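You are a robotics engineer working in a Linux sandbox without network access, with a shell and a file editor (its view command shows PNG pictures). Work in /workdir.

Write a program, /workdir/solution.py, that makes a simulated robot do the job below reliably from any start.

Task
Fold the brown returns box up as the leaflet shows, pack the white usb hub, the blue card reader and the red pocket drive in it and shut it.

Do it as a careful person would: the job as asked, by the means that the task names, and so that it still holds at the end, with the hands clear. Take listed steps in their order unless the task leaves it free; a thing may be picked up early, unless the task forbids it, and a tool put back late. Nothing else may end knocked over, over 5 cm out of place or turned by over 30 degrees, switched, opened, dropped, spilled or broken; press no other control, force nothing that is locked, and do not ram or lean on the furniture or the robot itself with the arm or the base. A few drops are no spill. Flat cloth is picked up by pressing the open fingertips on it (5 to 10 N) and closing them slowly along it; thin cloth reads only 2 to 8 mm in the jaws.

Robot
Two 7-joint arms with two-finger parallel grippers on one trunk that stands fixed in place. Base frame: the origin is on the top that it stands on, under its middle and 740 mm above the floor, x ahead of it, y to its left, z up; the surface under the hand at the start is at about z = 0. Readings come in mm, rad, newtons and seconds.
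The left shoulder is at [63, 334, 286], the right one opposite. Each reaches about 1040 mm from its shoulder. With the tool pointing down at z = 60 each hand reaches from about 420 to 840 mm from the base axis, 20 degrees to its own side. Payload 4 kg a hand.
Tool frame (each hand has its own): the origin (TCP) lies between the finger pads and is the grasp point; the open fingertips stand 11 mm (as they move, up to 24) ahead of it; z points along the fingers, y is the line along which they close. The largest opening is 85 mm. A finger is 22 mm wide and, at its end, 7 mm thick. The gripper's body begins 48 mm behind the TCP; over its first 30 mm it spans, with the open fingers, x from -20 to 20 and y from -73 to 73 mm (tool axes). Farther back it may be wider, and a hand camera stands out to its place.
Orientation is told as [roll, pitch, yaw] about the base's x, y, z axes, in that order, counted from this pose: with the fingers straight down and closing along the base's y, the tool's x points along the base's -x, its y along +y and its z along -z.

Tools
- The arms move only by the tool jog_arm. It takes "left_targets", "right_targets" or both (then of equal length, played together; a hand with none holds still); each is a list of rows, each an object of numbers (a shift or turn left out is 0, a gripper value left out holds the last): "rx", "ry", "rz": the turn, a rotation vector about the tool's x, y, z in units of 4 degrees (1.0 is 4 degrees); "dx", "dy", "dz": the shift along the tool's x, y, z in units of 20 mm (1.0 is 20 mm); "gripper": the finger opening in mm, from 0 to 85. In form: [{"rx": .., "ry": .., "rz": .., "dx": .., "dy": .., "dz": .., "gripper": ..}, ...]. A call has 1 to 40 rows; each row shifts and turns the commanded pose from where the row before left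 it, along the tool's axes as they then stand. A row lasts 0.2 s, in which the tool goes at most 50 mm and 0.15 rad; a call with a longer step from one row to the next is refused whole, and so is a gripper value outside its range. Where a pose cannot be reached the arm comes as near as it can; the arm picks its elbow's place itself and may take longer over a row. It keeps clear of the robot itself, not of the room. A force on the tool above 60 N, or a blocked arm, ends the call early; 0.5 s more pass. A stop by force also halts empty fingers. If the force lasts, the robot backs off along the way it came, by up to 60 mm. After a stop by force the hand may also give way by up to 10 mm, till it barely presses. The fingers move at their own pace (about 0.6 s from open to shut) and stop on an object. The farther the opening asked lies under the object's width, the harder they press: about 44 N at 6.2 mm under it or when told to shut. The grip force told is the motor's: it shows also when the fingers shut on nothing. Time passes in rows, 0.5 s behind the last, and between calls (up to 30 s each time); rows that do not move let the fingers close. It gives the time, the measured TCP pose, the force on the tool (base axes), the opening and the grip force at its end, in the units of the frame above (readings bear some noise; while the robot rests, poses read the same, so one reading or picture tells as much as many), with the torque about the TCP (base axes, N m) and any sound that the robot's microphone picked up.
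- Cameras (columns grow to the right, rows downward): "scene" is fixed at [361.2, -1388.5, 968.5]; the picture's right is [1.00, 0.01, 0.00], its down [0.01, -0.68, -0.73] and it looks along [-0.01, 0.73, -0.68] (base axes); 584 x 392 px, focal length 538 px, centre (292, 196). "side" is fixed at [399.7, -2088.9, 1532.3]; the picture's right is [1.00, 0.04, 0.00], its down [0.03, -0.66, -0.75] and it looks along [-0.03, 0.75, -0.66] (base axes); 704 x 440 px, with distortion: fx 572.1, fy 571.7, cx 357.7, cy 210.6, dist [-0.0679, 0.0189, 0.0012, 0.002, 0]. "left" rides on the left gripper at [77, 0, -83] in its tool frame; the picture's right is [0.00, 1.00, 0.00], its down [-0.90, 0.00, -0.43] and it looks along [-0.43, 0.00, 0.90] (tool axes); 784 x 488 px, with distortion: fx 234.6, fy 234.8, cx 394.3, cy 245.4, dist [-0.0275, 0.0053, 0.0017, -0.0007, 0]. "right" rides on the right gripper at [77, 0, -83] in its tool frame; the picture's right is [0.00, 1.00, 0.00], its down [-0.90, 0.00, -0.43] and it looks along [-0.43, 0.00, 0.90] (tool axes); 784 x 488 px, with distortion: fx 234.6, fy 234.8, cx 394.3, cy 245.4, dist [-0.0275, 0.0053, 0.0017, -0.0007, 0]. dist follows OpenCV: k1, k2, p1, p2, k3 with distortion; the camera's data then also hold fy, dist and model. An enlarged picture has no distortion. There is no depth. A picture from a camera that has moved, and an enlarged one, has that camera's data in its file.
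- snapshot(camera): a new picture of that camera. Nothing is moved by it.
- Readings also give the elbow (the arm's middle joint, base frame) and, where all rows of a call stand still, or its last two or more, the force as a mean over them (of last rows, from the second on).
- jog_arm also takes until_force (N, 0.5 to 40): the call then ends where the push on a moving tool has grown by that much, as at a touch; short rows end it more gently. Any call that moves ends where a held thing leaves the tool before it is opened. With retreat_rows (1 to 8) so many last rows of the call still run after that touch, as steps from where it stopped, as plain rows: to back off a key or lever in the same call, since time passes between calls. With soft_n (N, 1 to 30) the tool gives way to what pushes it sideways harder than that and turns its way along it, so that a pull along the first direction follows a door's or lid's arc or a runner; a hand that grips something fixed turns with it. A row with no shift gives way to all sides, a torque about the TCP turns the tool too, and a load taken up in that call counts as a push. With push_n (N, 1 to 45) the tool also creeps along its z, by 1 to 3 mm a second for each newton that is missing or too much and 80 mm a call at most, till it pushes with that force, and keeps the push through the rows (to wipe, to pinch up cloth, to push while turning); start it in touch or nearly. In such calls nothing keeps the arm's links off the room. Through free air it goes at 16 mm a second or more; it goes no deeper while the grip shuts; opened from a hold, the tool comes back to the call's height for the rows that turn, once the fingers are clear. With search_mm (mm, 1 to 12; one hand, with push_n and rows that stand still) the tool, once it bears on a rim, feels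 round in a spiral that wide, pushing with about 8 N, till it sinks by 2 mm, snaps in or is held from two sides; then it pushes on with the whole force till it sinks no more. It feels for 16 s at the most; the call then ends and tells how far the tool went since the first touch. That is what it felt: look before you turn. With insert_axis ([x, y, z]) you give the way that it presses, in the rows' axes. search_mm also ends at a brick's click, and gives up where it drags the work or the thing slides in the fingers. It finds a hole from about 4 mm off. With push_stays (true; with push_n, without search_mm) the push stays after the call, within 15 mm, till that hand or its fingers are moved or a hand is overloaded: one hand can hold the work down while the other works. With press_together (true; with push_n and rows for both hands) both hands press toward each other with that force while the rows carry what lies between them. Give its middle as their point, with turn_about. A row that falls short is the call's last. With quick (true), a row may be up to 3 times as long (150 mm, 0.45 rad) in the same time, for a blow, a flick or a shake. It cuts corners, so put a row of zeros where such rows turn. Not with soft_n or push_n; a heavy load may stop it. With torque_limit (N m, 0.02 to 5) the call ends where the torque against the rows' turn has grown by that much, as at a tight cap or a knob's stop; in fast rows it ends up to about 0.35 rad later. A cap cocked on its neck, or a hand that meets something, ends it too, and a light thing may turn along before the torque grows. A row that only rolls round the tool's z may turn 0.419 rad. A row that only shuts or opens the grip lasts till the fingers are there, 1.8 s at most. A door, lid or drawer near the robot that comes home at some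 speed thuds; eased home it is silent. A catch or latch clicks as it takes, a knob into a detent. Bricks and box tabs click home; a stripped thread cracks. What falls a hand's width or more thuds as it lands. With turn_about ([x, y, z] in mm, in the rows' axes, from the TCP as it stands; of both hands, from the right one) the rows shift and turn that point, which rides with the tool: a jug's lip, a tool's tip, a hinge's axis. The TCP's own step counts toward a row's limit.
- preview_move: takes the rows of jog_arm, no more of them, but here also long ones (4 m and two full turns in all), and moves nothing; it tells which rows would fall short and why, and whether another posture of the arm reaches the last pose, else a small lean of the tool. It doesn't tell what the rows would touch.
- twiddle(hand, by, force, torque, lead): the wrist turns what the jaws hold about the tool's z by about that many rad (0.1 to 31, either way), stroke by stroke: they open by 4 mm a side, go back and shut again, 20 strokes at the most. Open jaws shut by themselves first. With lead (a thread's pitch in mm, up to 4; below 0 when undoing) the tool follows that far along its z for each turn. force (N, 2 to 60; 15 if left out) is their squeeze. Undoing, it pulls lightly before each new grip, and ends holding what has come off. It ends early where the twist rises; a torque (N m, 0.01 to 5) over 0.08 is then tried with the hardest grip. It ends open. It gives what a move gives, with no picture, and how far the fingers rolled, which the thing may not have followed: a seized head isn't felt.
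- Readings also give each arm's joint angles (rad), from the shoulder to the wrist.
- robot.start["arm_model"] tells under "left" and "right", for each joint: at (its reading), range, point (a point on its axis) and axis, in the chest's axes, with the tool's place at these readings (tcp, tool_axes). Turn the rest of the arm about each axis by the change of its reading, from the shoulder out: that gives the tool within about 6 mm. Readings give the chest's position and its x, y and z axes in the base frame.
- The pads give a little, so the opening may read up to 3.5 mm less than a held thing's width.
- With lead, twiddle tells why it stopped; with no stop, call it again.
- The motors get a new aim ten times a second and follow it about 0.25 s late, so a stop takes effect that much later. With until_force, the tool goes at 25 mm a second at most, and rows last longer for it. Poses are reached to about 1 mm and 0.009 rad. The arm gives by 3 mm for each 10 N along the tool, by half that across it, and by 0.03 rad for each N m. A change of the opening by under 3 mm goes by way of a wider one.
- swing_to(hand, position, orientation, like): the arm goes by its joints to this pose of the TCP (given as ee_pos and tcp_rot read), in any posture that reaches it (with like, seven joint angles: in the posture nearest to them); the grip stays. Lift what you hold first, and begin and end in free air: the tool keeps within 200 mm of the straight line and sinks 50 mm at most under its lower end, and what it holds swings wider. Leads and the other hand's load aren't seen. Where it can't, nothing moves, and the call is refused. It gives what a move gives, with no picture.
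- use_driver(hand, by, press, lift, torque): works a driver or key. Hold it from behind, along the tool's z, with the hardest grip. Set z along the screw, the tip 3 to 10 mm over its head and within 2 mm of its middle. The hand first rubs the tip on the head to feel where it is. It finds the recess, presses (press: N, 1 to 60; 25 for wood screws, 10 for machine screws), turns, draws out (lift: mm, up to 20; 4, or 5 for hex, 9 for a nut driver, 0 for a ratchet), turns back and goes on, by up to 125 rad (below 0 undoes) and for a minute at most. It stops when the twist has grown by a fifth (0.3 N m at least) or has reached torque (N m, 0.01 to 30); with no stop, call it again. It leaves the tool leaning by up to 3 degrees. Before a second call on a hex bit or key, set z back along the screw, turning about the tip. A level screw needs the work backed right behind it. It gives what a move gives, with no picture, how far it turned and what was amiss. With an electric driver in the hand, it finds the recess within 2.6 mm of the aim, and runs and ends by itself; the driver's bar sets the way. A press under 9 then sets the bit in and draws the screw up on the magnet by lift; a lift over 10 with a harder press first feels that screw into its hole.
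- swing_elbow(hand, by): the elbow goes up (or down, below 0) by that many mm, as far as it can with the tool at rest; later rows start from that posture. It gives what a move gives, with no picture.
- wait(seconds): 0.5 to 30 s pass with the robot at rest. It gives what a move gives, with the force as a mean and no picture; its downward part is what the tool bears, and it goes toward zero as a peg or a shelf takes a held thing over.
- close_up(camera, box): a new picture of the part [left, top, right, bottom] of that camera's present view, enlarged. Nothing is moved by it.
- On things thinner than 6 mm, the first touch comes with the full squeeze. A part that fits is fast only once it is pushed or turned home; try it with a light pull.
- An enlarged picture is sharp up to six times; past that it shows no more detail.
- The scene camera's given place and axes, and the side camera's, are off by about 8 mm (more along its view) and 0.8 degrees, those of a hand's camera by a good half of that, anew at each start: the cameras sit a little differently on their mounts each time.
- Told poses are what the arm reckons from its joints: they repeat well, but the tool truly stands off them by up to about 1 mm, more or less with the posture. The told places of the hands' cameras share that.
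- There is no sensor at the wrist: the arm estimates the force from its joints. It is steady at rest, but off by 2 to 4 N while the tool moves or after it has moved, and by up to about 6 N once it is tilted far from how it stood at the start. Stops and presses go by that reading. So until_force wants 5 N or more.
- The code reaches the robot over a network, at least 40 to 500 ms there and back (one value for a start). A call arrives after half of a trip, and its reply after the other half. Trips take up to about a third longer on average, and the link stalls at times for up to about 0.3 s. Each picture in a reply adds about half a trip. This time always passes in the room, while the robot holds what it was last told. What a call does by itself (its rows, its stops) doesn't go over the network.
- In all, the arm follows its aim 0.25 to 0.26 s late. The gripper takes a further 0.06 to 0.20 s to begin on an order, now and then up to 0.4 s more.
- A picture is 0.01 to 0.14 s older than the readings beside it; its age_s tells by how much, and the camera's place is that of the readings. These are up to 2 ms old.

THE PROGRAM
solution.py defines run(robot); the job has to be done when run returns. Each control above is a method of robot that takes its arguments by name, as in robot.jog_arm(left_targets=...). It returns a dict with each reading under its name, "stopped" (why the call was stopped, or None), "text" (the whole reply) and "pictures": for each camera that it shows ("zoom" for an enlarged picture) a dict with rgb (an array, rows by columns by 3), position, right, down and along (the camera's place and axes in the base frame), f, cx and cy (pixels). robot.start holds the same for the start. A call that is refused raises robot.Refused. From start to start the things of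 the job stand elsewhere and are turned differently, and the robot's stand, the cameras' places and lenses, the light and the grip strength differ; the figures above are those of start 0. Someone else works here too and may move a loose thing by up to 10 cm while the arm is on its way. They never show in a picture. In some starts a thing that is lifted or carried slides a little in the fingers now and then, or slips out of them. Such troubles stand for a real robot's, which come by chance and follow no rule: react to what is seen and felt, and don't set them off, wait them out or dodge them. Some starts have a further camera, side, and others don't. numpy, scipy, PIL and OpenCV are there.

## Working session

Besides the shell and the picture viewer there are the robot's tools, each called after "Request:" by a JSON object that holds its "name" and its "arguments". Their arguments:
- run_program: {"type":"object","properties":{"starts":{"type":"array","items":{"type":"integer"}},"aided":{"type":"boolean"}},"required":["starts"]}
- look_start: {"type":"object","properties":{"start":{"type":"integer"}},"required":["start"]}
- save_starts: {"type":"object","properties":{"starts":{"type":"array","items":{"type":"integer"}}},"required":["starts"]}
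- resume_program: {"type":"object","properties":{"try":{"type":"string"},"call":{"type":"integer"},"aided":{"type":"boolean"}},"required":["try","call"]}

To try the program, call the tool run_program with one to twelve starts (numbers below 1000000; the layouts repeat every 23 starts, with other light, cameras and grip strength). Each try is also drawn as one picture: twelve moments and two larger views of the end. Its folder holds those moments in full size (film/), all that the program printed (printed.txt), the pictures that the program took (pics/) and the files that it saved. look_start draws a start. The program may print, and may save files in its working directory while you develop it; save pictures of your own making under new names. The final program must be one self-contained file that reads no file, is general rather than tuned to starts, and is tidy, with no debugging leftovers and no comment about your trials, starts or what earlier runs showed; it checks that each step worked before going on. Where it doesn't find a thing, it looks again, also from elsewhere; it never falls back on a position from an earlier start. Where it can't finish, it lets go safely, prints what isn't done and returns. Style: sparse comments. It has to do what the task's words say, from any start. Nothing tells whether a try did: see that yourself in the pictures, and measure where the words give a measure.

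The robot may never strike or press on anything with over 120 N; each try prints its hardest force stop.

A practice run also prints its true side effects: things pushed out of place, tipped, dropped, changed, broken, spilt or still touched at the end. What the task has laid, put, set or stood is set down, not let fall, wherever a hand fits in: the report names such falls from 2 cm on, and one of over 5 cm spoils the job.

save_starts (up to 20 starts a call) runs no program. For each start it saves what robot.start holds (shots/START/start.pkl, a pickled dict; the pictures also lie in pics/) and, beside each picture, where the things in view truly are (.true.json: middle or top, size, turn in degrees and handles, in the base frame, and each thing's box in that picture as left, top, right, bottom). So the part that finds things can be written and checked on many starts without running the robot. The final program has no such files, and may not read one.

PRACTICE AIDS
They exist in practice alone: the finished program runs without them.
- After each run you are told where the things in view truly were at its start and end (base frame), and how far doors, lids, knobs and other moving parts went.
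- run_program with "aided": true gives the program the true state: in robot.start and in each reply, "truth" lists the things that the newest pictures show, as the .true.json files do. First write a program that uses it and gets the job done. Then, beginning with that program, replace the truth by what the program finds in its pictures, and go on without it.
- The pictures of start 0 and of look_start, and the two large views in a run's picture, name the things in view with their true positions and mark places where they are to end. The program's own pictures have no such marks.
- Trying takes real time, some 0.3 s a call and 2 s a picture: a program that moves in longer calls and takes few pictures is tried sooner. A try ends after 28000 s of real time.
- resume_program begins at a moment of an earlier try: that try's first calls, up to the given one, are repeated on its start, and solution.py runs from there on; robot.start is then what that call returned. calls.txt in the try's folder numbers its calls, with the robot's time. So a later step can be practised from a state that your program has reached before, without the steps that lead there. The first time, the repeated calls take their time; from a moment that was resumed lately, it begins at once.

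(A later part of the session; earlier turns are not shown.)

Request:
{"name": "run_program", "arguments": {"starts": [300,301,302,303,304,305,306,307,308,309,310,311], "aided": false}}

```text
start 300: the program ran to its end; ended at 1386 s after 547 calls; force stops 0; side effects: none; picture: runs/070_start300/film.png
truly, at the start (base frame, mm): brown returns box middle [147.0, 180.0, 2.0], turned 6.0 degrees; white usb hub middle [220.0, -244.0, 9.0], turned 34.0 degrees; brown returns box inside top [147.0, 181.0, 3.0], turned 6.0 degrees; blue card reader middle [8.0, -226.0, 9.0], turned 8.0 degrees; red pocket drive middle [169.0, -126.0, 8.0], turned 103.0 degrees; box leaflet middle [498.0, 158.0, 133.0], turned -84.0 degrees; brown returns box right front ear middle [280.0, 85.0, 2.0], turned to -0.0 degrees (shut 90.0, open 0.0); brown returns box right side middle [269.0, 192.0, 2.0], turned to 0.0 degrees (shut 90.0, open 0.0); brown returns box wall top middle [161.0, 42.0, 2.0], turned to -0.0 degrees (shut 90.0, open 0.0); brown returns box inner wall middle [164.0, 13.0, 2.0], turned to -0.0 degrees (shut 90.0, open 0.0); brown returns box front wall middle [158.0, 72.0, 2.0], turned to -0.0 degrees (shut 90.0, open 0.0); brown returns box right back ear middle [258.0, 299.0, 2.0], turned to 0.0 degrees (shut 90.0, open 0.0); brown returns box back wall middle [136.0, 287.0, 2.0], turned to -0.0 degrees (shut 90.0, open 0.0)
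truly, at the end (base frame, mm): brown returns box middle [320.0, -315.0, 2.0], turned 7.0 degrees; white usb hub middle [319.0, -263.0, 12.0], turned 7.0 degrees; brown returns box inside top [320.0, -313.0, 3.0], turned 7.0 degrees; blue card reader middle [367.0, -317.0, 12.0], turned 7.0 degrees; red pocket drive middle [282.0, -328.0, 11.0], turned -174.0 degrees; brown returns box lid middle [319.0, -308.0, 51.0], turned to 94.2 degrees (shut 90.0, open 0.0); brown returns box back wall middle [311.0, -233.0, 28.0], turned to 88.3 degrees (shut 90.0, open 0.0); brown returns box right back ear middle [378.0, -229.0, 28.0], turned to 89.5 degrees (shut 90.0, open 0.0); brown returns box left back ear middle [244.0, -245.0, 28.0], turned to 89.5 degrees (shut 90.0, open 0.0); brown returns box right lid wing middle [410.0, -300.0, 31.0], turned to 92.7 degrees (shut 90.0, open 0.0); brown returns box wall top middle [329.0, -393.0, 55.0], turned to 82.9 degrees (shut 90.0, open 0.0); brown returns box right side middle [416.0, -304.0, 28.0], turned to 89.6 degrees (shut 90.0, open 0.0); brown returns box left lid wing middle [229.0, -321.0, 31.0], turned to 91.9 degrees (shut 90.0, open 0.0); brown returns box left side middle [224.0, -326.0, 28.0], turned to 89.6 degrees (shut 90.0, open 0.0); brown returns box lid flap middle [328.0, -385.0, 26.0], turned to 85.7 degrees (shut 90.0, open 0.0); brown returns box inner wall middle [329.0, -389.0, 29.0], turned to 96.3 degrees (shut 90.0, open 0.0)
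truly, parts that move: brown returns box right front ear turns from 90 (shut) to 0 (open) degrees: -0 at the start, -23.4 to 145.3 on the way, 89.6 at the end; brown returns box right side turns from 90 (shut) to 0 (open) degrees: 0 at the start, 0 to 144.6 on the way, 89.6 at the end; brown returns box wall top turns from 90 (shut) to 0 (open) degrees: -0 at the start, -0.4 to 97.4 on the way, 82.9 at the end; brown returns box inner wall turns from 90 (shut) to 0 (open) degrees: -0 at the start, -0 to 108 on the way, 96.3 at the end; brown returns box front wall turns from 90 (shut) to 0 (open) degrees: -0 at the start, -0 to 91.5 on the way, 89.5 at the end; brown returns box right back ear turns from 90 (shut) to 0 (open) degrees: 0 at the start, -23.4 to 146 on the way, 89.5 at the end; brown returns box back wall turns from 90 (shut) to 0 (open) degrees: -0 at the start, -1.2 to 90.5 on the way, 88.3 at the end; brown returns box right lid wing turns from 90 (shut) to 0 (open) degrees: 0 at the start, 0 to 156.9 on the way, 92.7 at the end
Trouble: no free way for the left hand
Trouble: the right hand holds 0 mm in place of 32
The box is folded, packed and shut.

start 301: the program ran to its end; ended at 1373 s after 524 calls; force stops 0; side effects: none; picture: runs/070_start301/film.png
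truly, at the start (base frame, mm): brown returns box middle [243.0, -404.0, 2.0], turned 33.0 degrees; white usb hub middle [458.0, -654.0, 9.0], turned 87.0 degrees; brown returns box inside top [242.0, -403.0, 3.0], turned 33.0 degrees; blue card reader middle [512.0, -562.0, 9.0], turned 86.0 degrees; red pocket drive middle [633.0, -498.0, 8.0], turned -173.0 degrees; box leaflet middle [429.0, -115.0, 133.0], turned -39.0 degrees; brown returns box right front ear middle [404.0, -428.0, 2.0], turned to -0.0 degrees (shut 90.0, open 0.0); brown returns box inner wall middle [333.0, -545.0, 2.0], turned to -0.0 degrees (shut 90.0, open 0.0); brown returns box wall top middle [317.0, -521.0, 2.0], turned to -0.0 degrees (shut 90.0, open 0.0); brown returns box front wall middle [301.0, -495.0, 2.0], turned to -0.0 degrees (shut 90.0, open 0.0); brown returns box right back ear middle [288.0, -247.0, 2.0], turned to 0.0 degrees (shut 90.0, open 0.0); brown returns box right side middle [346.0, -338.0, 2.0], turned to 0.0 degrees (shut 90.0, open 0.0); brown returns box right lid wing middle [222.0, -163.0, 2.0], turned to 0.0 degrees (shut 90.0, open 0.0); brown returns box left front ear middle [197.0, -561.0, 2.0], turned to -0.0 degrees (shut 90.0, open 0.0); brown returns box lid middle [129.0, -226.0, 2.0], turned to 0.0 degrees (shut 90.0, open 0.0); brown returns box back wall middle [184.0, -313.0, 2.0], turned to -0.0 degrees (shut 90.0, open 0.0)
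truly, at the end (base frame, mm): brown returns box middle [270.0, -328.0, 2.0], turned -157.0 degrees; white usb hub middle [290.0, -375.0, 12.0], turned -156.0 degrees; brown returns box inside top [271.0, -329.0, 3.0], turned -157.0 degrees; blue card reader middle [222.0, -340.0, 12.0], turned -157.0 degrees; red pocket drive middle [304.0, -303.0, 11.0], turned 23.0 degrees; brown returns box lid middle [273.0, -334.0, 51.0], turned to 94.7 degrees (shut 90.0, open 0.0); brown returns box left lid wing middle [356.0, -296.0, 31.0], turned to 91.5 degrees (shut 90.0, open 0.0); brown returns box wall top middle [240.0, -255.0, 55.0], turned to 82.0 degrees (shut 90.0, open 0.0); brown returns box left side middle [359.0, -290.0, 28.0], turned to 89.7 degrees (shut 90.0, open 0.0); brown returns box left front ear middle [302.0, -229.0, 28.0], turned to 89.6 degrees (shut 90.0, open 0.0); brown returns box left back ear middle [363.0, -374.0, 28.0], turned to 89.5 degrees (shut 90.0, open 0.0); brown returns box inner wall middle [241.0, -259.0, 29.0], turned to 97.1 degrees (shut 90.0, open 0.0); brown returns box lid flap middle [243.0, -263.0, 26.0], turned to 85.1 degrees (shut 90.0, open 0.0); brown returns box front wall middle [238.0, -252.0, 28.0], turned to 89.5 degrees (shut 90.0, open 0.0); brown returns box back wall middle [303.0, -404.0, 28.0], turned to 87.8 degrees (shut 90.0, open 0.0); brown returns box right front ear middle [178.0, -282.0, 28.0], turned to 89.6 degrees (shut 90.0, open 0.0)
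truly, parts that move: brown returns box right front ear turns from 90 (shut) to 0 (open) degrees: -0 at the start, -24.3 to 144.3 on the way, 89.6 at the end; brown returns box inner wall turns from 90 (shut) to 0 (open) degrees: -0 at the start, -0 to 109.1 on the way, 97.1 at the end; brown returns box wall top turns from 90 (shut) to 0 (open) degrees: -0 at the start, -0.1 to 98.3 on the way, 82 at the end; brown returns box front wall turns from 90 (shut) to 0 (open) degrees: -0 at the start, -0 to 92 on the way, 89.5 at the end; brown returns box right back ear turns from 90 (shut) to 0 (open) degrees: 0 at the start, -24.3 to 145.7 on the way, 89.5 at the end; brown returns box right side turns from 90 (shut) to 0 (open) degrees: 0 at the start, 0 to 144.9 on the way, 89.7 at the end; brown returns box right lid wing turns from 90 (shut) to 0 (open) degrees: 0 at the start, 0 to 158.2 on the way, 93.2 at the end; brown returns box left front ear turns from 90 (shut) to 0 (open) degrees: -0 at the start, -17.6 to 145.7 on the way, 89.6 at the end
The box is folded, packed and shut.

start 302: the program ran to its end; ended at 1317 s after 536 calls; force stops 0; side effects: none; picture: runs/070_start302/film.png
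truly, at the start (base frame, mm): brown returns box middle [250.0, -263.0, 2.0], turned 55.0 degrees; white usb hub middle [393.0, -637.0, 9.0], turned -27.0 degrees; brown returns box inside top [248.0, -262.0, 3.0], turned 55.0 degrees; blue card reader middle [408.0, -495.0, 9.0], turned 69.0 degrees; red pocket drive middle [514.0, -371.0, 8.0], turned -109.0 degrees; box leaflet middle [475.0, -56.0, 133.0], turned -51.0 degrees; brown returns box right side middle [320.0, -162.0, 2.0], turned to 0.0 degrees (shut 90.0, open 0.0); brown returns box right back ear middle [231.0, -101.0, 2.0], turned to 0.0 degrees (shut 90.0, open 0.0); brown returns box right front ear middle [408.0, -223.0, 2.0], turned to -0.0 degrees (shut 90.0, open 0.0); brown returns box inner wall middle [387.0, -359.0, 2.0], turned to -0.0 degrees (shut 90.0, open 0.0); brown returns box wall top middle [363.0, -342.0, 2.0], turned to -0.0 degrees (shut 90.0, open 0.0); brown returns box left front ear middle [268.0, -425.0, 2.0], turned to -0.0 degrees (shut 90.0, open 0.0); brown returns box front wall middle [339.0, -325.0, 2.0], turned to -0.0 degrees (shut 90.0, open 0.0); brown returns box right lid wing middle [137.0, -48.0, 2.0], turned to 0.0 degrees (shut 90.0, open 0.0); brown returns box back wall middle [161.0, -201.0, 2.0], turned to -0.0 degrees (shut 90.0, open 0.0); brown returns box left side middle [179.0, -364.0, 2.0], turned to 0.0 degrees (shut 90.0, open 0.0)
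truly, at the end (base frame, mm): brown returns box middle [253.0, -401.0, 2.0], turned 0.0 degrees; white usb hub middle [252.0, -349.0, 12.0], turned -179.0 degrees; brown returns box inside top [253.0, -399.0, 3.0], turned 0.0 degrees; blue card reader middle [294.0, -407.0, 12.0], turned 1.0 degrees; red pocket drive middle [211.0, -409.0, 11.0], turned -1.0 degrees; brown returns box wall top middle [252.0, -480.0, 55.0], turned to 85.2 degrees (shut 90.0, open 0.0); brown returns box lid middle [253.0, -394.0, 51.0], turned to 94.7 degrees (shut 90.0, open 0.0); brown returns box inner wall middle [252.0, -476.0, 29.0], turned to 94.0 degrees (shut 90.0, open 0.0); brown returns box front wall middle [252.0, -483.0, 28.0], turned to 89.5 degrees (shut 90.0, open 0.0); brown returns box lid flap middle [252.0, -471.0, 26.0], turned to 85.1 degrees (shut 90.0, open 0.0); brown returns box right front ear middle [319.0, -480.0, 28.0], turned to 89.6 degrees (shut 90.0, open 0.0); brown returns box left lid wing middle [161.0, -396.0, 31.0], turned to 91.0 degrees (shut 90.0, open 0.0); brown returns box right lid wing middle [344.0, -397.0, 31.0], turned to 91.6 degrees (shut 90.0, open 0.0); brown returns box left side middle [156.0, -401.0, 28.0], turned to 89.7 degrees (shut 90.0, open 0.0); brown returns box right side middle [349.0, -402.0, 28.0], turned to 89.7 degrees (shut 90.0, open 0.0); brown returns box back wall middle [253.0, -319.0, 28.0], turned to 87.8 degrees (shut 90.0, open 0.0)
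truly, parts that move: brown returns box right side turns from 90 (shut) to 0 (open) degrees: 0 at the start, 0 to 145.4 on the way, 89.7 at the end; brown returns box right back ear turns from 90 (shut) to 0 (open) degrees: 0 at the start, -25.6 to 144.9 on the way, 89.5 at the end; brown returns box right front ear turns from 90 (shut) to 0 (open) degrees: -0 at the start, -25.6 to 145.2 on the way, 89.6 at the end; brown returns box inner wall turns from 90 (shut) to 0 (open) degrees: -0 at the start, -0 to 102.5 on the way, 94 at the end; brown returns box wall top turns from 90 (shut) to 0 (open) degrees: -0 at the start, -0.1 to 98.7 on the way, 85.2 at the end; brown returns box left front ear turns from 90 (shut) to 0 (open) degrees: -0 at the start, -27.5 to 145.5 on the way, 89.6 at the end; brown returns box front wall turns from 90 (shut) to 0 (open) degrees: -0 at the start, -0 to 90.9 on the way, 89.5 at the end; brown returns box right lid wing turns from 90 (shut) to 0 (open) degrees: 0 at the start, 0 to 155 on the way, 91.6 at the end
Trouble: the right hand holds 0 mm in place of 50
The box is folded, packed and shut.

start 303: the program ran to its end; ended at 1670 s after 631 calls; force stops 0; side effects: none; picture: runs/070_start303/film.png
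truly, at the start (base frame, mm): brown returns box middle [146.0, 151.0, 2.0], turned -6.0 degrees; white usb hub middle [68.0, -182.0, 9.0], turned -55.0 degrees; brown returns box inside top [146.0, 153.0, 3.0], turned -6.0 degrees; blue card reader middle [336.0, -11.0, 9.0], turned -28.0 degrees; red pocket drive middle [178.0, -183.0, 8.0], turned -140.0 degrees; box leaflet middle [410.0, 271.0, 133.0], turned -88.0 degrees; brown returns box right back ear middle [280.0, 244.0, 2.0], turned to 0.0 degrees (shut 90.0, open 0.0); brown returns box right lid wing middle [282.0, 352.0, 2.0], turned to 0.0 degrees (shut 90.0, open 0.0); brown returns box right side middle [268.0, 137.0, 2.0], turned to 0.0 degrees (shut 90.0, open 0.0); brown returns box right front ear middle [256.0, 31.0, 2.0], turned to -0.0 degrees (shut 90.0, open 0.0); brown returns box back wall middle [158.0, 259.0, 2.0], turned to -0.0 degrees (shut 90.0, open 0.0)
truly, at the end (base frame, mm): brown returns box middle [375.0, -319.0, 2.0], turned 14.0 degrees; white usb hub middle [367.0, -270.0, 12.0], turned 14.0 degrees; brown returns box inside top [374.0, -318.0, 3.0], turned 14.0 degrees; blue card reader middle [419.0, -317.0, 12.0], turned 13.0 degrees; red pocket drive middle [339.0, -338.0, 11.0], turned 13.0 degrees; brown returns box lid middle [373.0, -313.0, 51.0], turned to 94.6 degrees (shut 90.0, open 0.0); brown returns box back wall middle [355.0, -239.0, 28.0], turned to 87.9 degrees (shut 90.0, open 0.0); brown returns box left back ear middle [291.0, -259.0, 28.0], turned to 89.5 degrees (shut 90.0, open 0.0); brown returns box left lid wing middle [286.0, -337.0, 31.0], turned to 94.2 degrees (shut 90.0, open 0.0); brown returns box right back ear middle [421.0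, -227.0, 28.0], turned to 89.5 degrees (shut 90.0, open 0.0); brown returns box left side middle [281.0, -343.0, 28.0], turned to 89.7 degrees (shut 90.0, open 0.0); brown returns box wall top middle [394.0, -396.0, 55.0], turned to 82.4 degrees (shut 90.0, open 0.0); brown returns box right lid wing middle [463.0, -293.0, 31.0], turned to 91.3 degrees (shut 90.0, open 0.0); brown returns box right side middle [469.0, -296.0, 28.0], turned to 89.7 degrees (shut 90.0, open 0.0); brown returns box lid flap middle [392.0, -387.0, 26.0], turned to 85.3 degrees (shut 90.0, open 0.0); brown returns box inner wall middle [393.0, -392.0, 29.0], turned to 96.8 degrees (shut 90.0, open 0.0)
truly, parts that move: brown returns box right back ear turns from 90 (shut) to 0 (open) degrees: 0 at the start, -27.9 to 144.4 on the way, 89.5 at the end; brown returns box right lid wing turns from 90 (shut) to 0 (open) degrees: 0 at the start, 0 to 154.3 on the way, 91.3 at the end; brown returns box right side turns from 90 (shut) to 0 (open) degrees: 0 at the start, 0 to 146.6 on the way, 89.7 at the end; brown returns box right front ear turns from 90 (shut) to 0 (open) degrees: -0 at the start, -27.9 to 145.8 on the way, 89.6 at the end; brown returns box back wall turns from 90 (shut) to 0 (open) degrees: -0 at the start, -1.4 to 90.5 on the way, 87.9 at the end; brown returns box lid turns from 90 (shut) to 0 (open) degrees: 0 at the start, -0.3 to 94.6 on the way, 94.6 at the end; brown returns box left back ear turns from 90 (shut) to 0 (open) degrees: 0 at the start, -20.1 to 145.2 on the way, 89.5 at the end; brown returns box front wall turns from 90 (shut) to 0 (open) degrees: -0 at the start, -0.5 to 90.9 on the way, 89.5 at the end
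Trouble: no free way for the right hand
The box is folded, packed and shut.

start 304: the program ran to its end; ended at 1625 s after 586 calls; force stops 0; side effects: none; picture: runs/070_start304/film.png
truly, at the start (base frame, mm): brown returns box middle [115.0, 156.0, 2.0], turned 10.0 degrees; white usb hub middle [191.0, -253.0, 9.0], turned 161.0 degrees; brown returns box inside top [114.0, 158.0, 3.0], turned 10.0 degrees; blue card reader middle [208.0, -120.0, 9.0], turned 91.0 degrees; red pocket drive middle [354.0, -99.0, 8.0], turned 4.0 degrees; box leaflet middle [470.0, 247.0, 133.0], turned -103.0 degrees; brown returns box right front ear middle [255.0, 73.0, 2.0], turned to -0.0 degrees (shut 90.0, open 0.0); brown returns box right side middle [236.0, 179.0, 2.0], turned to 0.0 degrees (shut 90.0, open 0.0); brown returns box right back ear middle [216.0, 284.0, 2.0], turned to 0.0 degrees (shut 90.0, open 0.0)
truly, at the end (base frame, mm): brown returns box middle [384.0, -228.0, 2.0], turned 45.0 degrees; brown returns box inside top [382.0, -227.0, 3.0], turned 45.0 degrees; blue card reader middle [423.0, -201.0, 12.0], turned -135.0 degrees; red pocket drive middle [362.0, -265.0, 11.0], turned -137.0 degrees; brown returns box wall top middle [439.0, -284.0, 55.0], turned to 81.9 degrees (shut 90.0, open 0.0); brown returns box lid middle [378.0, -223.0, 51.0], turned to 94.6 degrees (shut 90.0, open 0.0); brown returns box front wall middle [442.0, -286.0, 28.0], turned to 89.5 degrees (shut 90.0, open 0.0); brown returns box back wall middle [325.0, -170.0, 28.0], turned to 87.8 degrees (shut 90.0, open 0.0); brown returns box inner wall middle [437.0, -281.0, 29.0], turned to 97.2 degrees (shut 90.0, open 0.0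); brown returns box right back ear middle [375.0, -125.0, 28.0], turned to 89.6 degrees (shut 90.0, open 0.0); brown returns box lid flap middle [433.0, -278.0, 26.0], turned to 85.1 degrees (shut 90.0, open 0.0); brown returns box left back ear middle [280.0, -221.0, 28.0], turned to 89.6 degrees (shut 90.0, open 0.0); brown returns box right lid wing middle [445.0, -160.0, 31.0], turned to 90.4 degrees (shut 90.0, open 0.0); brown returns box right front ear middle [487.0, -236.0, 28.0], turned to 89.6 degrees (shut 90.0, open 0.0); brown returns box right side middle [452.0, -160.0, 28.0], turned to 89.7 degrees (shut 90.0, open 0.0); brown returns box left lid wing middle [315.0, -291.0, 31.0], turned to 90.0 degrees (shut 90.0, open 0.0)
truly, parts that move: brown returns box right front ear turns from 90 (shut) to 0 (open) degrees: -0 at the start, -25.2 to 145.5 on the way, 89.6 at the end; brown returns box right side turns from 90 (shut) to 0 (open) degrees: 0 at the start, 0 to 145.3 on the way, 89.7 at the end; brown returns box right back ear turns from 90 (shut) to 0 (open) degrees: 0 at the start, -25.2 to 144.7 on the way, 89.6 at the end; brown returns box back wall turns from 90 (shut) to 0 (open) degrees: -0 at the start, -1.2 to 90.5 on the way, 87.8 at the end; brown returns box right lid wing turns from 90 (shut) to 0 (open) degrees: 0 at the start, 0 to 152.9 on the way, 90.4 at the end; brown returns box lid turns from 90 (shut) to 0 (open) degrees: 0 at the start, -0.3 to 94.6 on the way, 94.6 at the end; brown returns box front wall turns from 90 (shut) to 0 (open) degrees: -0 at the start, -0.2 to 91 on the way, 89.5 at the end; brown returns box left back ear turns from 90 (shut) to 0 (open) degrees: 0 at the start, -18.2 to 145.1 on the way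, 89.6 at the end
The box is folded, packed and shut.

start 305: the program ran to its end; ended at 1455 s after 549 calls; force stops 0; side effects: none; picture: runs/070_start305/film.png
truly, at the start (base frame, mm): brown returns box middle [266.0, -413.0, 2.0], turned 58.0 degrees; white usb hub middle [490.0, -617.0, 9.0], turned -76.0 degrees; brown returns box inside top [265.0, -412.0, 3.0], turned 58.0 degrees; blue card reader middle [399.0, -687.0, 9.0], turned -31.0 degrees; red pocket drive middle [584.0, -559.0, 8.0], turned -35.0 degrees; brown returns box inner wall middle [408.0, -502.0, 2.0], turned to -0.0 degrees (shut 90.0, open 0.0); brown returns box wall top middle [383.0, -486.0, 2.0], turned to -0.0 degrees (shut 90.0, open 0.0); box leaflet middle [464.0, -161.0, 133.0], turned -41.0 degrees; brown returns box left front ear middle [292.0, -574.0, 2.0], turned to -0.0 degrees (shut 90.0, open 0.0); brown returns box front wall middle [358.0, -470.0, 2.0], turned to -0.0 degrees (shut 90.0, open 0.0); brown returns box right front ear middle [423.0, -366.0, 2.0], turned to -0.0 degrees (shut 90.0, open 0.0); brown returns box left side middle [201.0, -517.0, 2.0], turned to 0.0 degrees (shut 90.0, open 0.0); brown returns box right side middle [332.0, -308.0, 2.0], turned to 0.0 degrees (shut 90.0, open 0.0); brown returns box right back ear middle [241.0, -251.0, 2.0], turned to 0.0 degrees (shut 90.0, open 0.0)
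truly, at the end (base frame, mm): brown returns box middle [341.0, -376.0, 2.0], turned -158.0 degrees; white usb hub middle [358.0, -423.0, 12.0], turned 22.0 degrees; brown returns box inside top [342.0, -377.0, 3.0], turned -158.0 degrees; blue card reader middle [298.0, -384.0, 12.0], turned -158.0 degrees; red pocket drive middle [378.0, -350.0, 11.0], turned -159.0 degrees; brown returns box wall top middle [312.0, -303.0, 55.0], turned to 81.7 degrees (shut 90.0, open 0.0); brown returns box lid middle [344.0, -382.0, 51.0], turned to 94.5 degrees (shut 90.0, open 0.0); brown returns box left lid wing middle [428.0, -346.0, 31.0], turned to 90.6 degrees (shut 90.0, open 0.0); brown returns box left side middle [431.0, -340.0, 28.0], turned to 89.7 degrees (shut 90.0, open 0.0); brown returns box front wall middle [311.0, -300.0, 28.0], turned to 89.5 degrees (shut 90.0, open 0.0); brown returns box inner wall middle [313.0, -306.0, 29.0], turned to 97.5 degrees (shut 90.0, open 0.0); brown returns box right front ear middle [250.0, -328.0, 28.0], turned to 89.6 degrees (shut 90.0, open 0.0); brown returns box lid flap middle [315.0, -310.0, 26.0], turned to 85.3 degrees (shut 90.0, open 0.0); brown returns box left front ear middle [375.0, -278.0, 28.0], turned to 89.6 degrees (shut 90.0, open 0.0); brown returns box left back ear middle [433.0, -423.0, 28.0], turned to 89.5 degrees (shut 90.0, open 0.0); brown returns box back wall middle [372.0, -452.0, 28.0], turned to 87.8 degrees (shut 90.0, open 0.0)
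truly, parts that move: brown returns box inner wall turns from 90 (shut) to 0 (open) degrees: -0 at the start, -0 to 108.5 on the way, 97.5 at the end; brown returns box wall top turns from 90 (shut) to 0 (open) degrees: -0 at the start, -0.1 to 98.5 on the way, 81.7 at the end; brown returns box left front ear turns from 90 (shut) to 0 (open) degrees: -0 at the start, -21.8 to 145 on the way, 89.6 at the end; brown returns box front wall turns from 90 (shut) to 0 (open) degrees: -0 at the start, -0.1 to 91.3 on the way, 89.5 at the end; brown returns box right front ear turns from 90 (shut) to 0 (open) degrees: -0 at the start, -24.4 to 145.5 on the way, 89.6 at the end; brown returns box left side turns from 90 (shut) to 0 (open) degrees: 0 at the start, 0 to 144 on the way, 89.7 at the end; brown returns box right side turns from 90 (shut) to 0 (open) degrees: 0 at the start, 0 to 145 on the way, 89.7 at the end; brown returns box right back ear turns from 90 (shut) to 0 (open) degrees: 0 at the start, -24.4 to 145 on the way, 89.5 at the end
Trouble: the right hand holds 0 mm in place of 32
The box is folded, packed and shut.

start 306: the program ran to its end; ended at 1524 s after 524 calls; force stops 0; side effects: none; picture: runs/070_start306/film.png
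truly, at the start (base frame, mm): brown returns box middle [317.0, -439.0, 2.0], turned 58.0 degrees; white usb hub middle [454.0, -693.0, 9.0], turned 10.0 degrees; brown returns box inside top [315.0, -438.0, 3.0], turned 58.0 degrees; blue card reader middle [569.0, -572.0, 9.0], turned -89.0 degrees; red pocket drive middle [588.0, -451.0, 8.0], turned 118.0 degrees; box leaflet middle [497.0, -110.0, 133.0], turned -42.0 degrees; brown returns box inner wall middle [458.0, -528.0, 2.0], turned to -0.0 degrees (shut 90.0, open 0.0); brown returns box left front ear middle [342.0, -600.0, 2.0], turned to -0.0 degrees (shut 90.0, open 0.0); brown returns box wall top middle [433.0, -513.0, 2.0], turned to -0.0 degrees (shut 90.0, open 0.0); brown returns box front wall middle [408.0, -497.0, 2.0], turned to -0.0 degrees (shut 90.0, open 0.0); brown returns box left side middle [251.0, -543.0, 2.0], turned to 0.0 degrees (shut 90.0, open 0.0); brown returns box right front ear middle [473.0, -392.0, 2.0], turned to -0.0 degrees (shut 90.0, open 0.0); brown returns box right side middle [383.0, -335.0, 2.0], turned to 0.0 degrees (shut 90.0, open 0.0); brown returns box right back ear middle [292.0, -277.0, 2.0], turned to 0.0 degrees (shut 90.0, open 0.0); brown returns box left back ear middle [160.0, -485.0, 2.0], turned to 0.0 degrees (shut 90.0, open 0.0); brown returns box right lid wing middle [196.0, -229.0, 2.0], turned to 0.0 degrees (shut 90.0, open 0.0)
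truly, at the end (base frame, mm): brown returns box middle [350.0, -312.0, 2.0], turned -166.0 degrees; white usb hub middle [363.0, -363.0, 12.0], turned 14.0 degrees; brown returns box inside top [350.0, -314.0, 3.0], turned -166.0 degrees; blue card reader middle [301.0, -317.0, 12.0], turned 14.0 degrees; red pocket drive middle [384.0, -295.0, 11.0], turned 13.0 degrees; brown returns box wall top middle [331.0, -236.0, 55.0], turned to 81.7 degrees (shut 90.0, open 0.0); brown returns box lid middle [351.0, -319.0, 52.0], turned to 94.3 degrees (shut 90.0, open 0.0); brown returns box inner wall middle [332.0, -240.0, 29.0], turned to 97.4 degrees (shut 90.0, open 0.0); brown returns box front wall middle [330.0, -233.0, 28.0], turned to 89.5 degrees (shut 90.0, open 0.0); brown returns box lid flap middle [333.0, -244.0, 27.0], turned to 85.5 degrees (shut 90.0, open 0.0); brown returns box left front ear middle [396.0, -220.0, 28.0], turned to 89.6 degrees (shut 90.0, open 0.0); brown returns box right front ear middle [265.0, -252.0, 28.0], turned to 89.6 degrees (shut 90.0, open 0.0); brown returns box left lid wing middle [440.0, -294.0, 31.0], turned to 90.6 degrees (shut 90.0, open 0.0); brown returns box left side middle [443.0, -289.0, 28.0], turned to 89.7 degrees (shut 90.0, open 0.0); brown returns box right lid wing middle [262.0, -339.0, 31.0], turned to 90.3 degrees (shut 90.0, open 0.0); brown returns box right side middle [256.0, -336.0, 28.0], turned to 89.7 degrees (shut 90.0, open 0.0)
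truly, parts that move: brown returns box inner wall turns from 90 (shut) to 0 (open) degrees: -0 at the start, -0.1 to 108.4 on the way, 97.4 at the end; brown returns box left front ear turns from 90 (shut) to 0 (open) degrees: -0 at the start, -26.2 to 144.7 on the way, 89.6 at the end; brown returns box wall top turns from 90 (shut) to 0 (open) degrees: -0 at the start, -0 to 97.7 on the way, 81.7 at the end; brown returns box front wall turns from 90 (shut) to 0 (open) degrees: -0 at the start, -0 to 91.3 on the way, 89.5 at the end; brown returns box left side turns from 90 (shut) to 0 (open) degrees: 0 at the start, 0 to 145.6 on the way, 89.7 at the end; brown returns box right front ear turns from 90 (shut) to 0 (open) degrees: -0 at the start, -26.4 to 144.8 on the way, 89.6 at the end; brown returns box right side turns from 90 (shut) to 0 (open) degrees: 0 at the start, 0 to 145.7 on the way, 89.7 at the end; brown returns box right back ear turns from 90 (shut) to 0 (open) degrees: 0 at the start, -26.3 to 145.8 on the way, 89.5 at the end
Trouble: the right hand holds 0 mm in place of 50
The box is folded, packed and shut.

start 307: the program ran to its end; ended at 1409 s after 550 calls; force stops 0; side effects: none; picture: runs/070_start307/film.png
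truly, at the start (base frame, mm): brown returns box middle [166.0, 127.0, 2.0], turned 3.0 degrees; white usb hub middle [63.0, -221.0, 9.0], turned 40.0 degrees; brown returns box inside top [166.0, 129.0, 3.0], turned 3.0 degrees; blue card reader middle [254.0, -170.0, 9.0], turned 6.0 degrees; red pocket drive middle [420.0, -66.0, 8.0], turned -102.0 degrees; box leaflet middle [458.0, 229.0, 133.0], turned -72.0 degrees; brown returns box right side middle [289.0, 133.0, 2.0], turned to 0.0 degrees (shut 90.0, open 0.0); brown returns box right front ear middle [294.0, 26.0, 2.0], turned to -0.0 degrees (shut 90.0, open 0.0); brown returns box right back ear middle [284.0, 240.0, 2.0], turned to 0.0 degrees (shut 90.0, open 0.0); brown returns box inner wall middle [174.0, -40.0, 2.0], turned to -0.0 degrees (shut 90.0, open 0.0); brown returns box right lid wing middle [268.0, 347.0, 2.0], turned to 0.0 degrees (shut 90.0, open 0.0); brown returns box wall top middle [173.0, -11.0, 2.0], turned to -0.0 degrees (shut 90.0, open 0.0); brown returns box front wall middle [171.0, 19.0, 2.0], turned to -0.0 degrees (shut 90.0, open 0.0); brown returns box back wall middle [161.0, 235.0, 2.0], turned to -0.0 degrees (shut 90.0, open 0.0)
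truly, at the end (base frame, mm): brown returns box middle [397.0, -289.0, 2.0], turned 13.0 degrees; white usb hub middle [383.0, -238.0, 12.0], turned 14.0 degrees; brown returns box inside top [396.0, -287.0, 3.0], turned 13.0 degrees; blue card reader middle [445.0, -286.0, 12.0], turned 13.0 degrees; red pocket drive middle [360.0, -306.0, 11.0], turned -167.0 degrees; brown returns box lid middle [395.0, -283.0, 51.0], turned to 93.6 degrees (shut 90.0, open 0.0); brown returns box back wall middle [378.0, -209.0, 28.0], turned to 88.8 degrees (shut 90.0, open 0.0); brown returns box left back ear middle [313.0, -228.0, 28.0], turned to 89.5 degrees (shut 90.0, open 0.0); brown returns box right lid wing middle [485.0, -264.0, 31.0], turned to 90.6 degrees (shut 90.0, open 0.0); brown returns box right side middle [491.0, -266.0, 28.0], turned to 89.6 degrees (shut 90.0, open 0.0); brown returns box wall top middle [415.0, -365.0, 55.0], turned to 83.7 degrees (shut 90.0, open 0.0); brown returns box left lid wing middle [307.0, -306.0, 31.0], turned to 91.7 degrees (shut 90.0, open 0.0); brown returns box left side middle [303.0, -311.0, 28.0], turned to 89.6 degrees (shut 90.0, open 0.0); brown returns box inner wall middle [414.0, -361.0, 29.0], turned to 95.5 degrees (shut 90.0, open 0.0); brown returns box lid flap middle [413.0, -357.0, 26.0], turned to 86.4 degrees (shut 90.0, open 0.0); brown returns box front wall middle [416.0, -368.0, 28.0], turned to 89.5 degrees (shut 90.0, open 0.0)
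truly, parts that move: brown returns box right side turns from 90 (shut) to 0 (open) degrees: 0 at the start, 0 to 144.7 on the way, 89.6 at the end; brown returns box right front ear turns from 90 (shut) to 0 (open) degrees: -0 at the start, -23.7 to 145.4 on the way, 89.6 at the end; brown returns box right back ear turns from 90 (shut) to 0 (open) degrees: 0 at the start, -23.7 to 145.8 on the way, 89.5 at the end; brown returns box inner wall turns from 90 (shut) to 0 (open) degrees: -0 at the start, -0 to 107.7 on the way, 95.5 at the end; brown returns box right lid wing turns from 90 (shut) to 0 (open) degrees: 0 at the start, 0 to 153 on the way, 90.6 at the end; brown returns box wall top turns from 90 (shut) to 0 (open) degrees: -0 at the start, -0.4 to 98 on the way, 83.7 at the end; brown returns box front wall turns from 90 (shut) to 0 (open) degrees: -0 at the start, -0 to 91.6 on the way, 89.5 at the end; brown returns box back wall turns from 90 (shut) to 0 (open) degrees: -0 at the start, -0.2 to 90.5 on the way, 88.8 at the end
Trouble: the right hand was stopped: out of reach
The box is folded, packed and shut.

start 308: the program ran to its end; ended at 1444 s after 536 calls; force stops 0; side effects: none; picture: runs/070_start308/film.png
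truly, at the start (base frame, mm): brown returns box middle [91.0, 168.0, 2.0], turned -1.0 degrees; white usb hub middle [32.0, -98.0, 9.0], turned -180.0 degrees; brown returns box inside top [91.0, 170.0, 3.0], turned -1.0 degrees; blue card reader middle [317.0, 6.0, 9.0], turned 72.0 degrees; red pocket drive middle [315.0, -154.0, 8.0], turned -103.0 degrees; box leaflet middle [506.0, 244.0, 133.0], turned -88.0 degrees; brown returns box right front ear middle [213.0, 59.0, 2.0], turned to -0.0 degrees (shut 90.0, open 0.0); brown returns box right side middle [214.0, 166.0, 2.0], turned to 0.0 degrees (shut 90.0, open 0.0); brown returns box right lid wing middle [207.0, 381.0, 2.0], turned to 0.0 degrees (shut 90.0, open 0.0); brown returns box inner wall middle [89.0, 1.0, 2.0], turned to -0.0 degrees (shut 90.0, open 0.0); brown returns box wall top middle [89.0, 30.0, 2.0], turned to -0.0 degrees (shut 90.0, open 0.0); brown returns box front wall middle [90.0, 60.0, 2.0], turned to -0.0 degrees (shut 90.0, open 0.0); brown returns box right back ear middle [216.0, 274.0, 2.0], turned to 0.0 degrees (shut 90.0, open 0.0)
truly, at the end (base frame, mm): brown returns box middle [323.0, -291.0, 2.0], turned -2.0 degrees; white usb hub middle [327.0, -237.0, 12.0], turned -2.0 degrees; brown returns box inside top [323.0, -289.0, 3.0], turned -2.0 degrees; blue card reader middle [370.0, -298.0, 12.0], turned 178.0 degrees; red pocket drive middle [286.0, -295.0, 11.0], turned -3.0 degrees; brown returns box wall top middle [320.0, -369.0, 55.0], turned to 82.0 degrees (shut 90.0, open 0.0); brown returns box lid middle [323.0, -284.0, 51.0], turned to 94.5 degrees (shut 90.0, open 0.0); brown returns box left lid wing middle [231.0, -283.0, 31.0], turned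 to 90.4 degrees (shut 90.0, open 0.0); brown returns box front wall middle [320.0, -373.0, 28.0], turned to 89.5 degrees (shut 90.0, open 0.0); brown returns box left side middle [226.0, -288.0, 28.0], turned to 89.7 degrees (shut 90.0, open 0.0); brown returns box inner wall middle [321.0, -365.0, 29.0], turned to 97.1 degrees (shut 90.0, open 0.0); brown returns box right front ear middle [388.0, -371.0, 28.0], turned to 89.6 degrees (shut 90.0, open 0.0); brown returns box lid flap middle [321.0, -361.0, 26.0], turned to 85.3 degrees (shut 90.0, open 0.0); brown returns box left front ear middle [253.0, -367.0, 28.0], turned to 89.6 degrees (shut 90.0, open 0.0); brown returns box left back ear middle [258.0, -210.0, 28.0], turned to 89.5 degrees (shut 90.0, open 0.0); brown returns box back wall middle [326.0, -208.0, 28.0], turned to 87.9 degrees (shut 90.0, open 0.0)
truly, parts that move: brown returns box right front ear turns from 90 (shut) to 0 (open) degrees: -0 at the start, -24.3 to 145.5 on the way, 89.6 at the end; brown returns box right side turns from 90 (shut) to 0 (open) degrees: 0 at the start, 0 to 144.9 on the way, 89.7 at the end; brown returns box right lid wing turns from 90 (shut) to 0 (open) degrees: 0 at the start, 0 to 157.1 on the way, 93.5 at the end; brown returns box inner wall turns from 90 (shut) to 0 (open) degrees: -0 at the start, -0 to 107.8 on the way, 97.1 at the end; brown returns box wall top turns from 90 (shut) to 0 (open) degrees: -0 at the start, -0.3 to 98.3 on the way, 82 at the end; brown returns box front wall turns from 90 (shut) to 0 (open) degrees: -0 at the start, -0 to 92.5 on the way, 89.5 at the end; brown returns box right back ear turns from 90 (shut) to 0 (open) degrees: 0 at the start, -24.2 to 144.6 on the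 way, 89.5 at the end; brown returns box back wall turns from 90 (shut) to 0 (open) degrees: -0 at the start, -0.3 to 90.5 on the way, 87.9 at the end
The box is folded, packed and shut.

start 309: the program ran to its end; ended at 1465 s after 544 calls; force stops 0; side effects: none; picture: runs/070_start309/film.png
truly, at the start (base frame, mm): brown returns box middle [90.0, 153.0, 2.0], turned 7.0 degrees; white usb hub middle [77.0, -205.0, 9.0], turned -117.0 degrees; brown returns box inside top [90.0, 154.0, 3.0], turned 7.0 degrees; blue card reader middle [348.0, -153.0, 9.0], turned -114.0 degrees; red pocket drive middle [274.0, -63.0, 8.0], turned -2.0 degrees; box leaflet middle [470.0, 228.0, 133.0], turned -76.0 degrees; brown returns box right side middle [212.0, 167.0, 2.0], turned to 0.0 degrees (shut 90.0, open 0.0); brown returns box right front ear middle [225.0, 61.0, 2.0], turned to -0.0 degrees (shut 90.0, open 0.0); brown returns box right back ear middle [199.0, 274.0, 2.0], turned to 0.0 degrees (shut 90.0, open 0.0); brown returns box right lid wing middle [176.0, 379.0, 2.0], turned to 0.0 degrees (shut 90.0, open 0.0)
truly, at the end (base frame, mm): brown returns box middle [320.0, -302.0, 2.0], turned 2.0 degrees; white usb hub middle [328.0, -253.0, 12.0], turned -179.0 degrees; brown returns box inside top [320.0, -301.0, 3.0], turned 2.0 degrees; blue card reader middle [369.0, -312.0, 12.0], turned 1.0 degrees; red pocket drive middle [283.0, -312.0, 11.0], turned 0.0 degrees; brown returns box wall top middle [322.0, -381.0, 55.0], turned to 82.6 degrees (shut 90.0, open 0.0); brown returns box lid middle [319.0, -296.0, 51.0], turned to 94.3 degrees (shut 90.0, open 0.0); brown returns box left lid wing middle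 [228.0, -301.0, 31.0], turned to 91.5 degrees (shut 90.0, open 0.0); brown returns box front wall middle [322.0, -384.0, 28.0], turned to 89.5 degrees (shut 90.0, open 0.0); brown returns box inner wall middle [322.0, -377.0, 29.0], turned to 96.6 degrees (shut 90.0, open 0.0); brown returns box left side middle [223.0, -306.0, 28.0], turned to 89.7 degrees (shut 90.0, open 0.0); brown returns box right front ear middle [389.0, -379.0, 28.0], turned to 89.6 degrees (shut 90.0, open 0.0); brown returns box lid flap middle [322.0, -373.0, 26.0], turned to 85.6 degrees (shut 90.0, open 0.0); brown returns box left back ear middle [250.0, -226.0, 28.0], turned to 89.5 degrees (shut 90.0, open 0.0); brown returns box back wall middle [317.0, -220.0, 28.0], turned to 88.2 degrees (shut 90.0, open 0.0); brown returns box right back ear middle [384.0, -222.0, 28.0], turned to 89.5 degrees (shut 90.0, open 0.0)
truly, parts that move: brown returns box right side turns from 90 (shut) to 0 (open) degrees: 0 at the start, 0 to 145.1 on the way, 89.7 at the end; brown returns box right front ear turns from 90 (shut) to 0 (open) degrees: -0 at the start, -24.7 to 145.3 on the way, 89.6 at the end; brown returns box right back ear turns from 90 (shut) to 0 (open) degrees: 0 at the start, -24.7 to 145.3 on the way, 89.5 at the end; brown returns box right lid wing turns from 90 (shut) to 0 (open) degrees: 0 at the start, 0 to 153 on the way, 90.5 at the end; brown returns box back wall turns from 90 (shut) to 0 (open) degrees: -0 at the start, -0.6 to 90.5 on the way, 88.2 at the end; brown returns box lid turns from 90 (shut) to 0 (open) degrees: 0 at the start, -0.3 to 94.3 on the way, 94.3 at the end; brown returns box front wall turns from 90 (shut) to 0 (open) degrees: -0 at the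 start, -0 to 92 on the way, 89.5 at the end; brown returns box left back ear turns from 90 (shut) to 0 (open) degrees: 0 at the start, -26.4 to 145 on the way, 89.5 at the end
The box is folded, packed and shut.

start 310: the program ran to its end; ended at 1403 s after 543 calls; force stops 0; side effects: none; picture: runs/070_start310/film.png
truly, at the start (base frame, mm): brown returns box middle [282.0, -450.0, 2.0], turned 64.0 degrees; white usb hub middle [520.0, -627.0, 9.0], turned -24.0 degrees; brown returns box inside top [280.0, -449.0, 3.0], turned 64.0 degrees; blue card reader middle [548.0, -411.0, 9.0], turned -44.0 degrees; red pocket drive middle [660.0, -374.0, 8.0], turned 8.0 degrees; box leaflet middle [498.0, -107.0, 133.0], turned -41.0 degrees; brown returns box wall top middle [405.0, -511.0, 2.0], turned to -0.0 degrees (shut 90.0, open 0.0); brown returns box front wall middle [379.0, -498.0, 2.0], turned to -0.0 degrees (shut 90.0, open 0.0); brown returns box inner wall middle [432.0, -525.0, 2.0], turned to -0.0 degrees (shut 90.0, open 0.0); brown returns box left front ear middle [323.0, -608.0, 2.0], turned to -0.0 degrees (shut 90.0, open 0.0); brown returns box right front ear middle [433.0, -388.0, 2.0], turned to -0.0 degrees (shut 90.0, open 0.0); brown returns box left side middle [227.0, -560.0, 2.0], turned to 0.0 degrees (shut 90.0, open 0.0); brown returns box right side middle [337.0, -340.0, 2.0], turned to 0.0 degrees (shut 90.0, open 0.0); brown returns box back wall middle [185.0, -402.0, 2.0], turned to -0.0 degrees (shut 90.0, open 0.0); brown returns box left back ear middle [131.0, -512.0, 2.0], turned to 0.0 degrees (shut 90.0, open 0.0); brown returns box right back ear middle [240.0, -292.0, 2.0],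 turned to 0.0 degrees (shut 90.0, open 0.0)
truly, at the end (base frame, mm): brown returns box middle [370.0, -319.0, 2.0], turned -174.0 degrees; white usb hub middle [377.0, -368.0, 12.0], turned 6.0 degrees; brown returns box inside top [370.0, -320.0, 3.0], turned -174.0 degrees; blue card reader middle [324.0, -315.0, 12.0], turned -174.0 degrees; red pocket drive middle [407.0, -305.0, 11.0], turned -174.0 degrees; brown returns box lid middle [371.0, -326.0, 51.0], turned to 94.6 degrees (shut 90.0, open 0.0); brown returns box right lid wing middle [279.0, -333.0, 31.0], turned to 90.1 degrees (shut 90.0, open 0.0); brown returns box wall top middle [361.0, -241.0, 55.0], turned to 82.9 degrees (shut 90.0, open 0.0); brown returns box right side middle [274.0, -329.0, 28.0], turned to 89.7 degrees (shut 90.0, open 0.0); brown returns box right front ear middle [294.0, -248.0, 28.0], turned to 89.6 degrees (shut 90.0, open 0.0); brown returns box inner wall middle [362.0, -244.0, 29.0], turned to 96.3 degrees (shut 90.0, open 0.0); brown returns box right back ear middle [312.0, -404.0, 28.0], turned to 89.5 degrees (shut 90.0, open 0.0); brown returns box lid flap middle [362.0, -249.0, 26.0], turned to 85.2 degrees (shut 90.0, open 0.0); brown returns box front wall middle [361.0, -237.0, 28.0], turned to 89.5 degrees (shut 90.0, open 0.0); brown returns box back wall middle [379.0, -401.0, 28.0], turned to 87.8 degrees (shut 90.0, open 0.0); brown returns box left front ear middle [428.0, -233.0, 28.0], turned to 89.6 degrees (shut 90.0, open 0.0)
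truly, parts that move: brown returns box wall top turns from 90 (shut) to 0 (open) degrees: -0 at the start, -0.1 to 98.7 on the way, 82.9 at the end; brown returns box front wall turns from 90 (shut) to 0 (open) degrees: -0 at the start, -0 to 91.1 on the way, 89.5 at the end; brown returns box inner wall turns from 90 (shut) to 0 (open) degrees: -0 at the start, -0 to 107.7 on the way, 96.3 at the end; brown returns box left front ear turns from 90 (shut) to 0 (open) degrees: -0 at the start, -27.9 to 145.2 on the way, 89.6 at the end; brown returns box right front ear turns from 90 (shut) to 0 (open) degrees: -0 at the start, -21.2 to 145.8 on the way, 89.6 at the end; brown returns box left side turns from 90 (shut) to 0 (open) degrees: 0 at the start, 0 to 146.6 on the way, 89.7 at the end; brown returns box right side turns from 90 (shut) to 0 (open) degrees: 0 at the start, 0 to 143.8 on the way, 89.7 at the end; brown returns box back wall turns from 90 (shut) to 0 (open) degrees: -0 at the start, -0.5 to 90.5 on the way, 87.8 at the end
Trouble: the right hand was stopped: stopped in row 1 (right hand): the held thing left the tool; the commanded pose 
Trouble: the right hand was stopped: stopped in row 16 (right hand): the held thing left the tool; the commanded pose
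The box is folded, packed and shut.

start 311: the program ran to its end; ended at 1345 s after 532 calls; force stops 0; side effects: none; picture: runs/070_start311/film.png
truly, at the start (base frame, mm): brown returns box middle [231.0, -211.0, 2.0], turned 66.0 degrees; white usb hub middle [399.0, -570.0, 9.0], turned -82.0 degrees; brown returns box inside top [229.0, -210.0, 3.0], turned 66.0 degrees; blue card reader middle [526.0, -535.0, 9.0], turned 47.0 degrees; red pocket drive middle [477.0, -322.0, 8.0], turned -141.0 degrees; box leaflet middle [464.0, -42.0, 133.0], turned -44.0 degrees; brown returns box right front ear middle [379.0, -142.0, 2.0], turned to -0.0 degrees (shut 90.0, open 0.0); brown returns box right side middle [281.0, -99.0, 2.0], turned to 0.0 degrees (shut 90.0, open 0.0); brown returns box right back ear middle [182.0, -55.0, 2.0], turned to 0.0 degrees (shut 90.0, open 0.0); brown returns box front wall middle [330.0, -255.0, 2.0], turned to -0.0 degrees (shut 90.0, open 0.0); brown returns box wall top middle [357.0, -267.0, 2.0], turned to -0.0 degrees (shut 90.0, open 0.0); brown returns box inner wall middle [384.0, -279.0, 2.0], turned to -0.0 degrees (shut 90.0, open 0.0); brown returns box back wall middle [132.0, -167.0, 2.0], turned to -0.0 degrees (shut 90.0, open 0.0); brown returns box left front ear middle [279.0, -367.0, 2.0], turned to -0.0 degrees (shut 90.0, open 0.0); brown returns box right lid wing middle [80.0, -21.0, 2.0], turned to 0.0 degrees (shut 90.0, open 0.0); brown returns box left side middle [180.0, -324.0, 2.0], turned to 0.0 degrees (shut 90.0, open 0.0)
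truly, at the end (base frame, mm): brown returns box middle [260.0, -408.0, 2.0], turned 3.0 degrees; white usb hub middle [255.0, -354.0, 12.0], turned -177.0 degrees; brown returns box inside top [260.0, -406.0, 3.0], turned 3.0 degrees; blue card reader middle [309.0, -411.0, 12.0], turned -177.0 degrees; red pocket drive middle [221.0, -416.0, 11.0], turned -177.0 degrees; brown returns box wall top middle [263.0, -486.0, 55.0], turned to 81.7 degrees (shut 90.0, open 0.0); brown returns box lid middle [259.0, -401.0, 51.0], turned to 94.5 degrees (shut 90.0, open 0.0); brown returns box inner wall middle [263.0, -482.0, 29.0], turned to 97.4 degrees (shut 90.0, open 0.0); brown returns box front wall middle [263.0, -490.0, 28.0], turned to 89.5 degrees (shut 90.0, open 0.0); brown returns box lid flap middle [263.0, -478.0, 26.0], turned to 85.3 degrees (shut 90.0, open 0.0); brown returns box right front ear middle [331.0, -483.0, 28.0], turned to 89.6 degrees (shut 90.0, open 0.0); brown returns box left lid wing middle [168.0, -408.0, 31.0], turned to 91.5 degrees (shut 90.0, open 0.0); brown returns box left side middle [163.0, -412.0, 28.0], turned to 89.7 degrees (shut 90.0, open 0.0); brown returns box right lid wing middle [351.0, -399.0, 31.0], turned to 91.4 degrees (shut 90.0, open 0.0); brown returns box right side middle [356.0, -403.0, 28.0], turned to 89.7 degrees (shut 90.0, open 0.0); brown returns box back wall middle [256.0, -325.0, 28.0], turned to 88.0 degrees (shut 90.0, open 0.0)
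truly, parts that move: brown returns box right front ear turns from 90 (shut) to 0 (open) degrees: -0 at the start, -21.7 to 145.2 on the way, 89.6 at the end; brown returns box right side turns from 90 (shut) to 0 (open) degrees: 0 at the start, 0 to 144 on the way, 89.7 at the end; brown returns box right back ear turns from 90 (shut) to 0 (open) degrees: 0 at the start, -21.7 to 144.9 on the way, 89.5 at the end; brown returns box front wall turns from 90 (shut) to 0 (open) degrees: -0 at the start, -0 to 91.1 on the way, 89.5 at the end; brown returns box wall top turns from 90 (shut) to 0 (open) degrees: -0 at the start, -0.1 to 98.1 on the way, 81.7 at the end; brown returns box inner wall turns from 90 (shut) to 0 (open) degrees: -0 at the start, -0 to 108.3 on the way, 97.4 at the end; brown returns box back wall turns from 90 (shut) to 0 (open) degrees: -0 at the start, -0.7 to 90.5 on the way, 88 at the end; brown returns box left front ear turns from 90 (shut) to 0 (open) degrees: -0 at the start, -27 to 145.6 on the way, 89.6 at the end
The box is folded, packed and shut.
```

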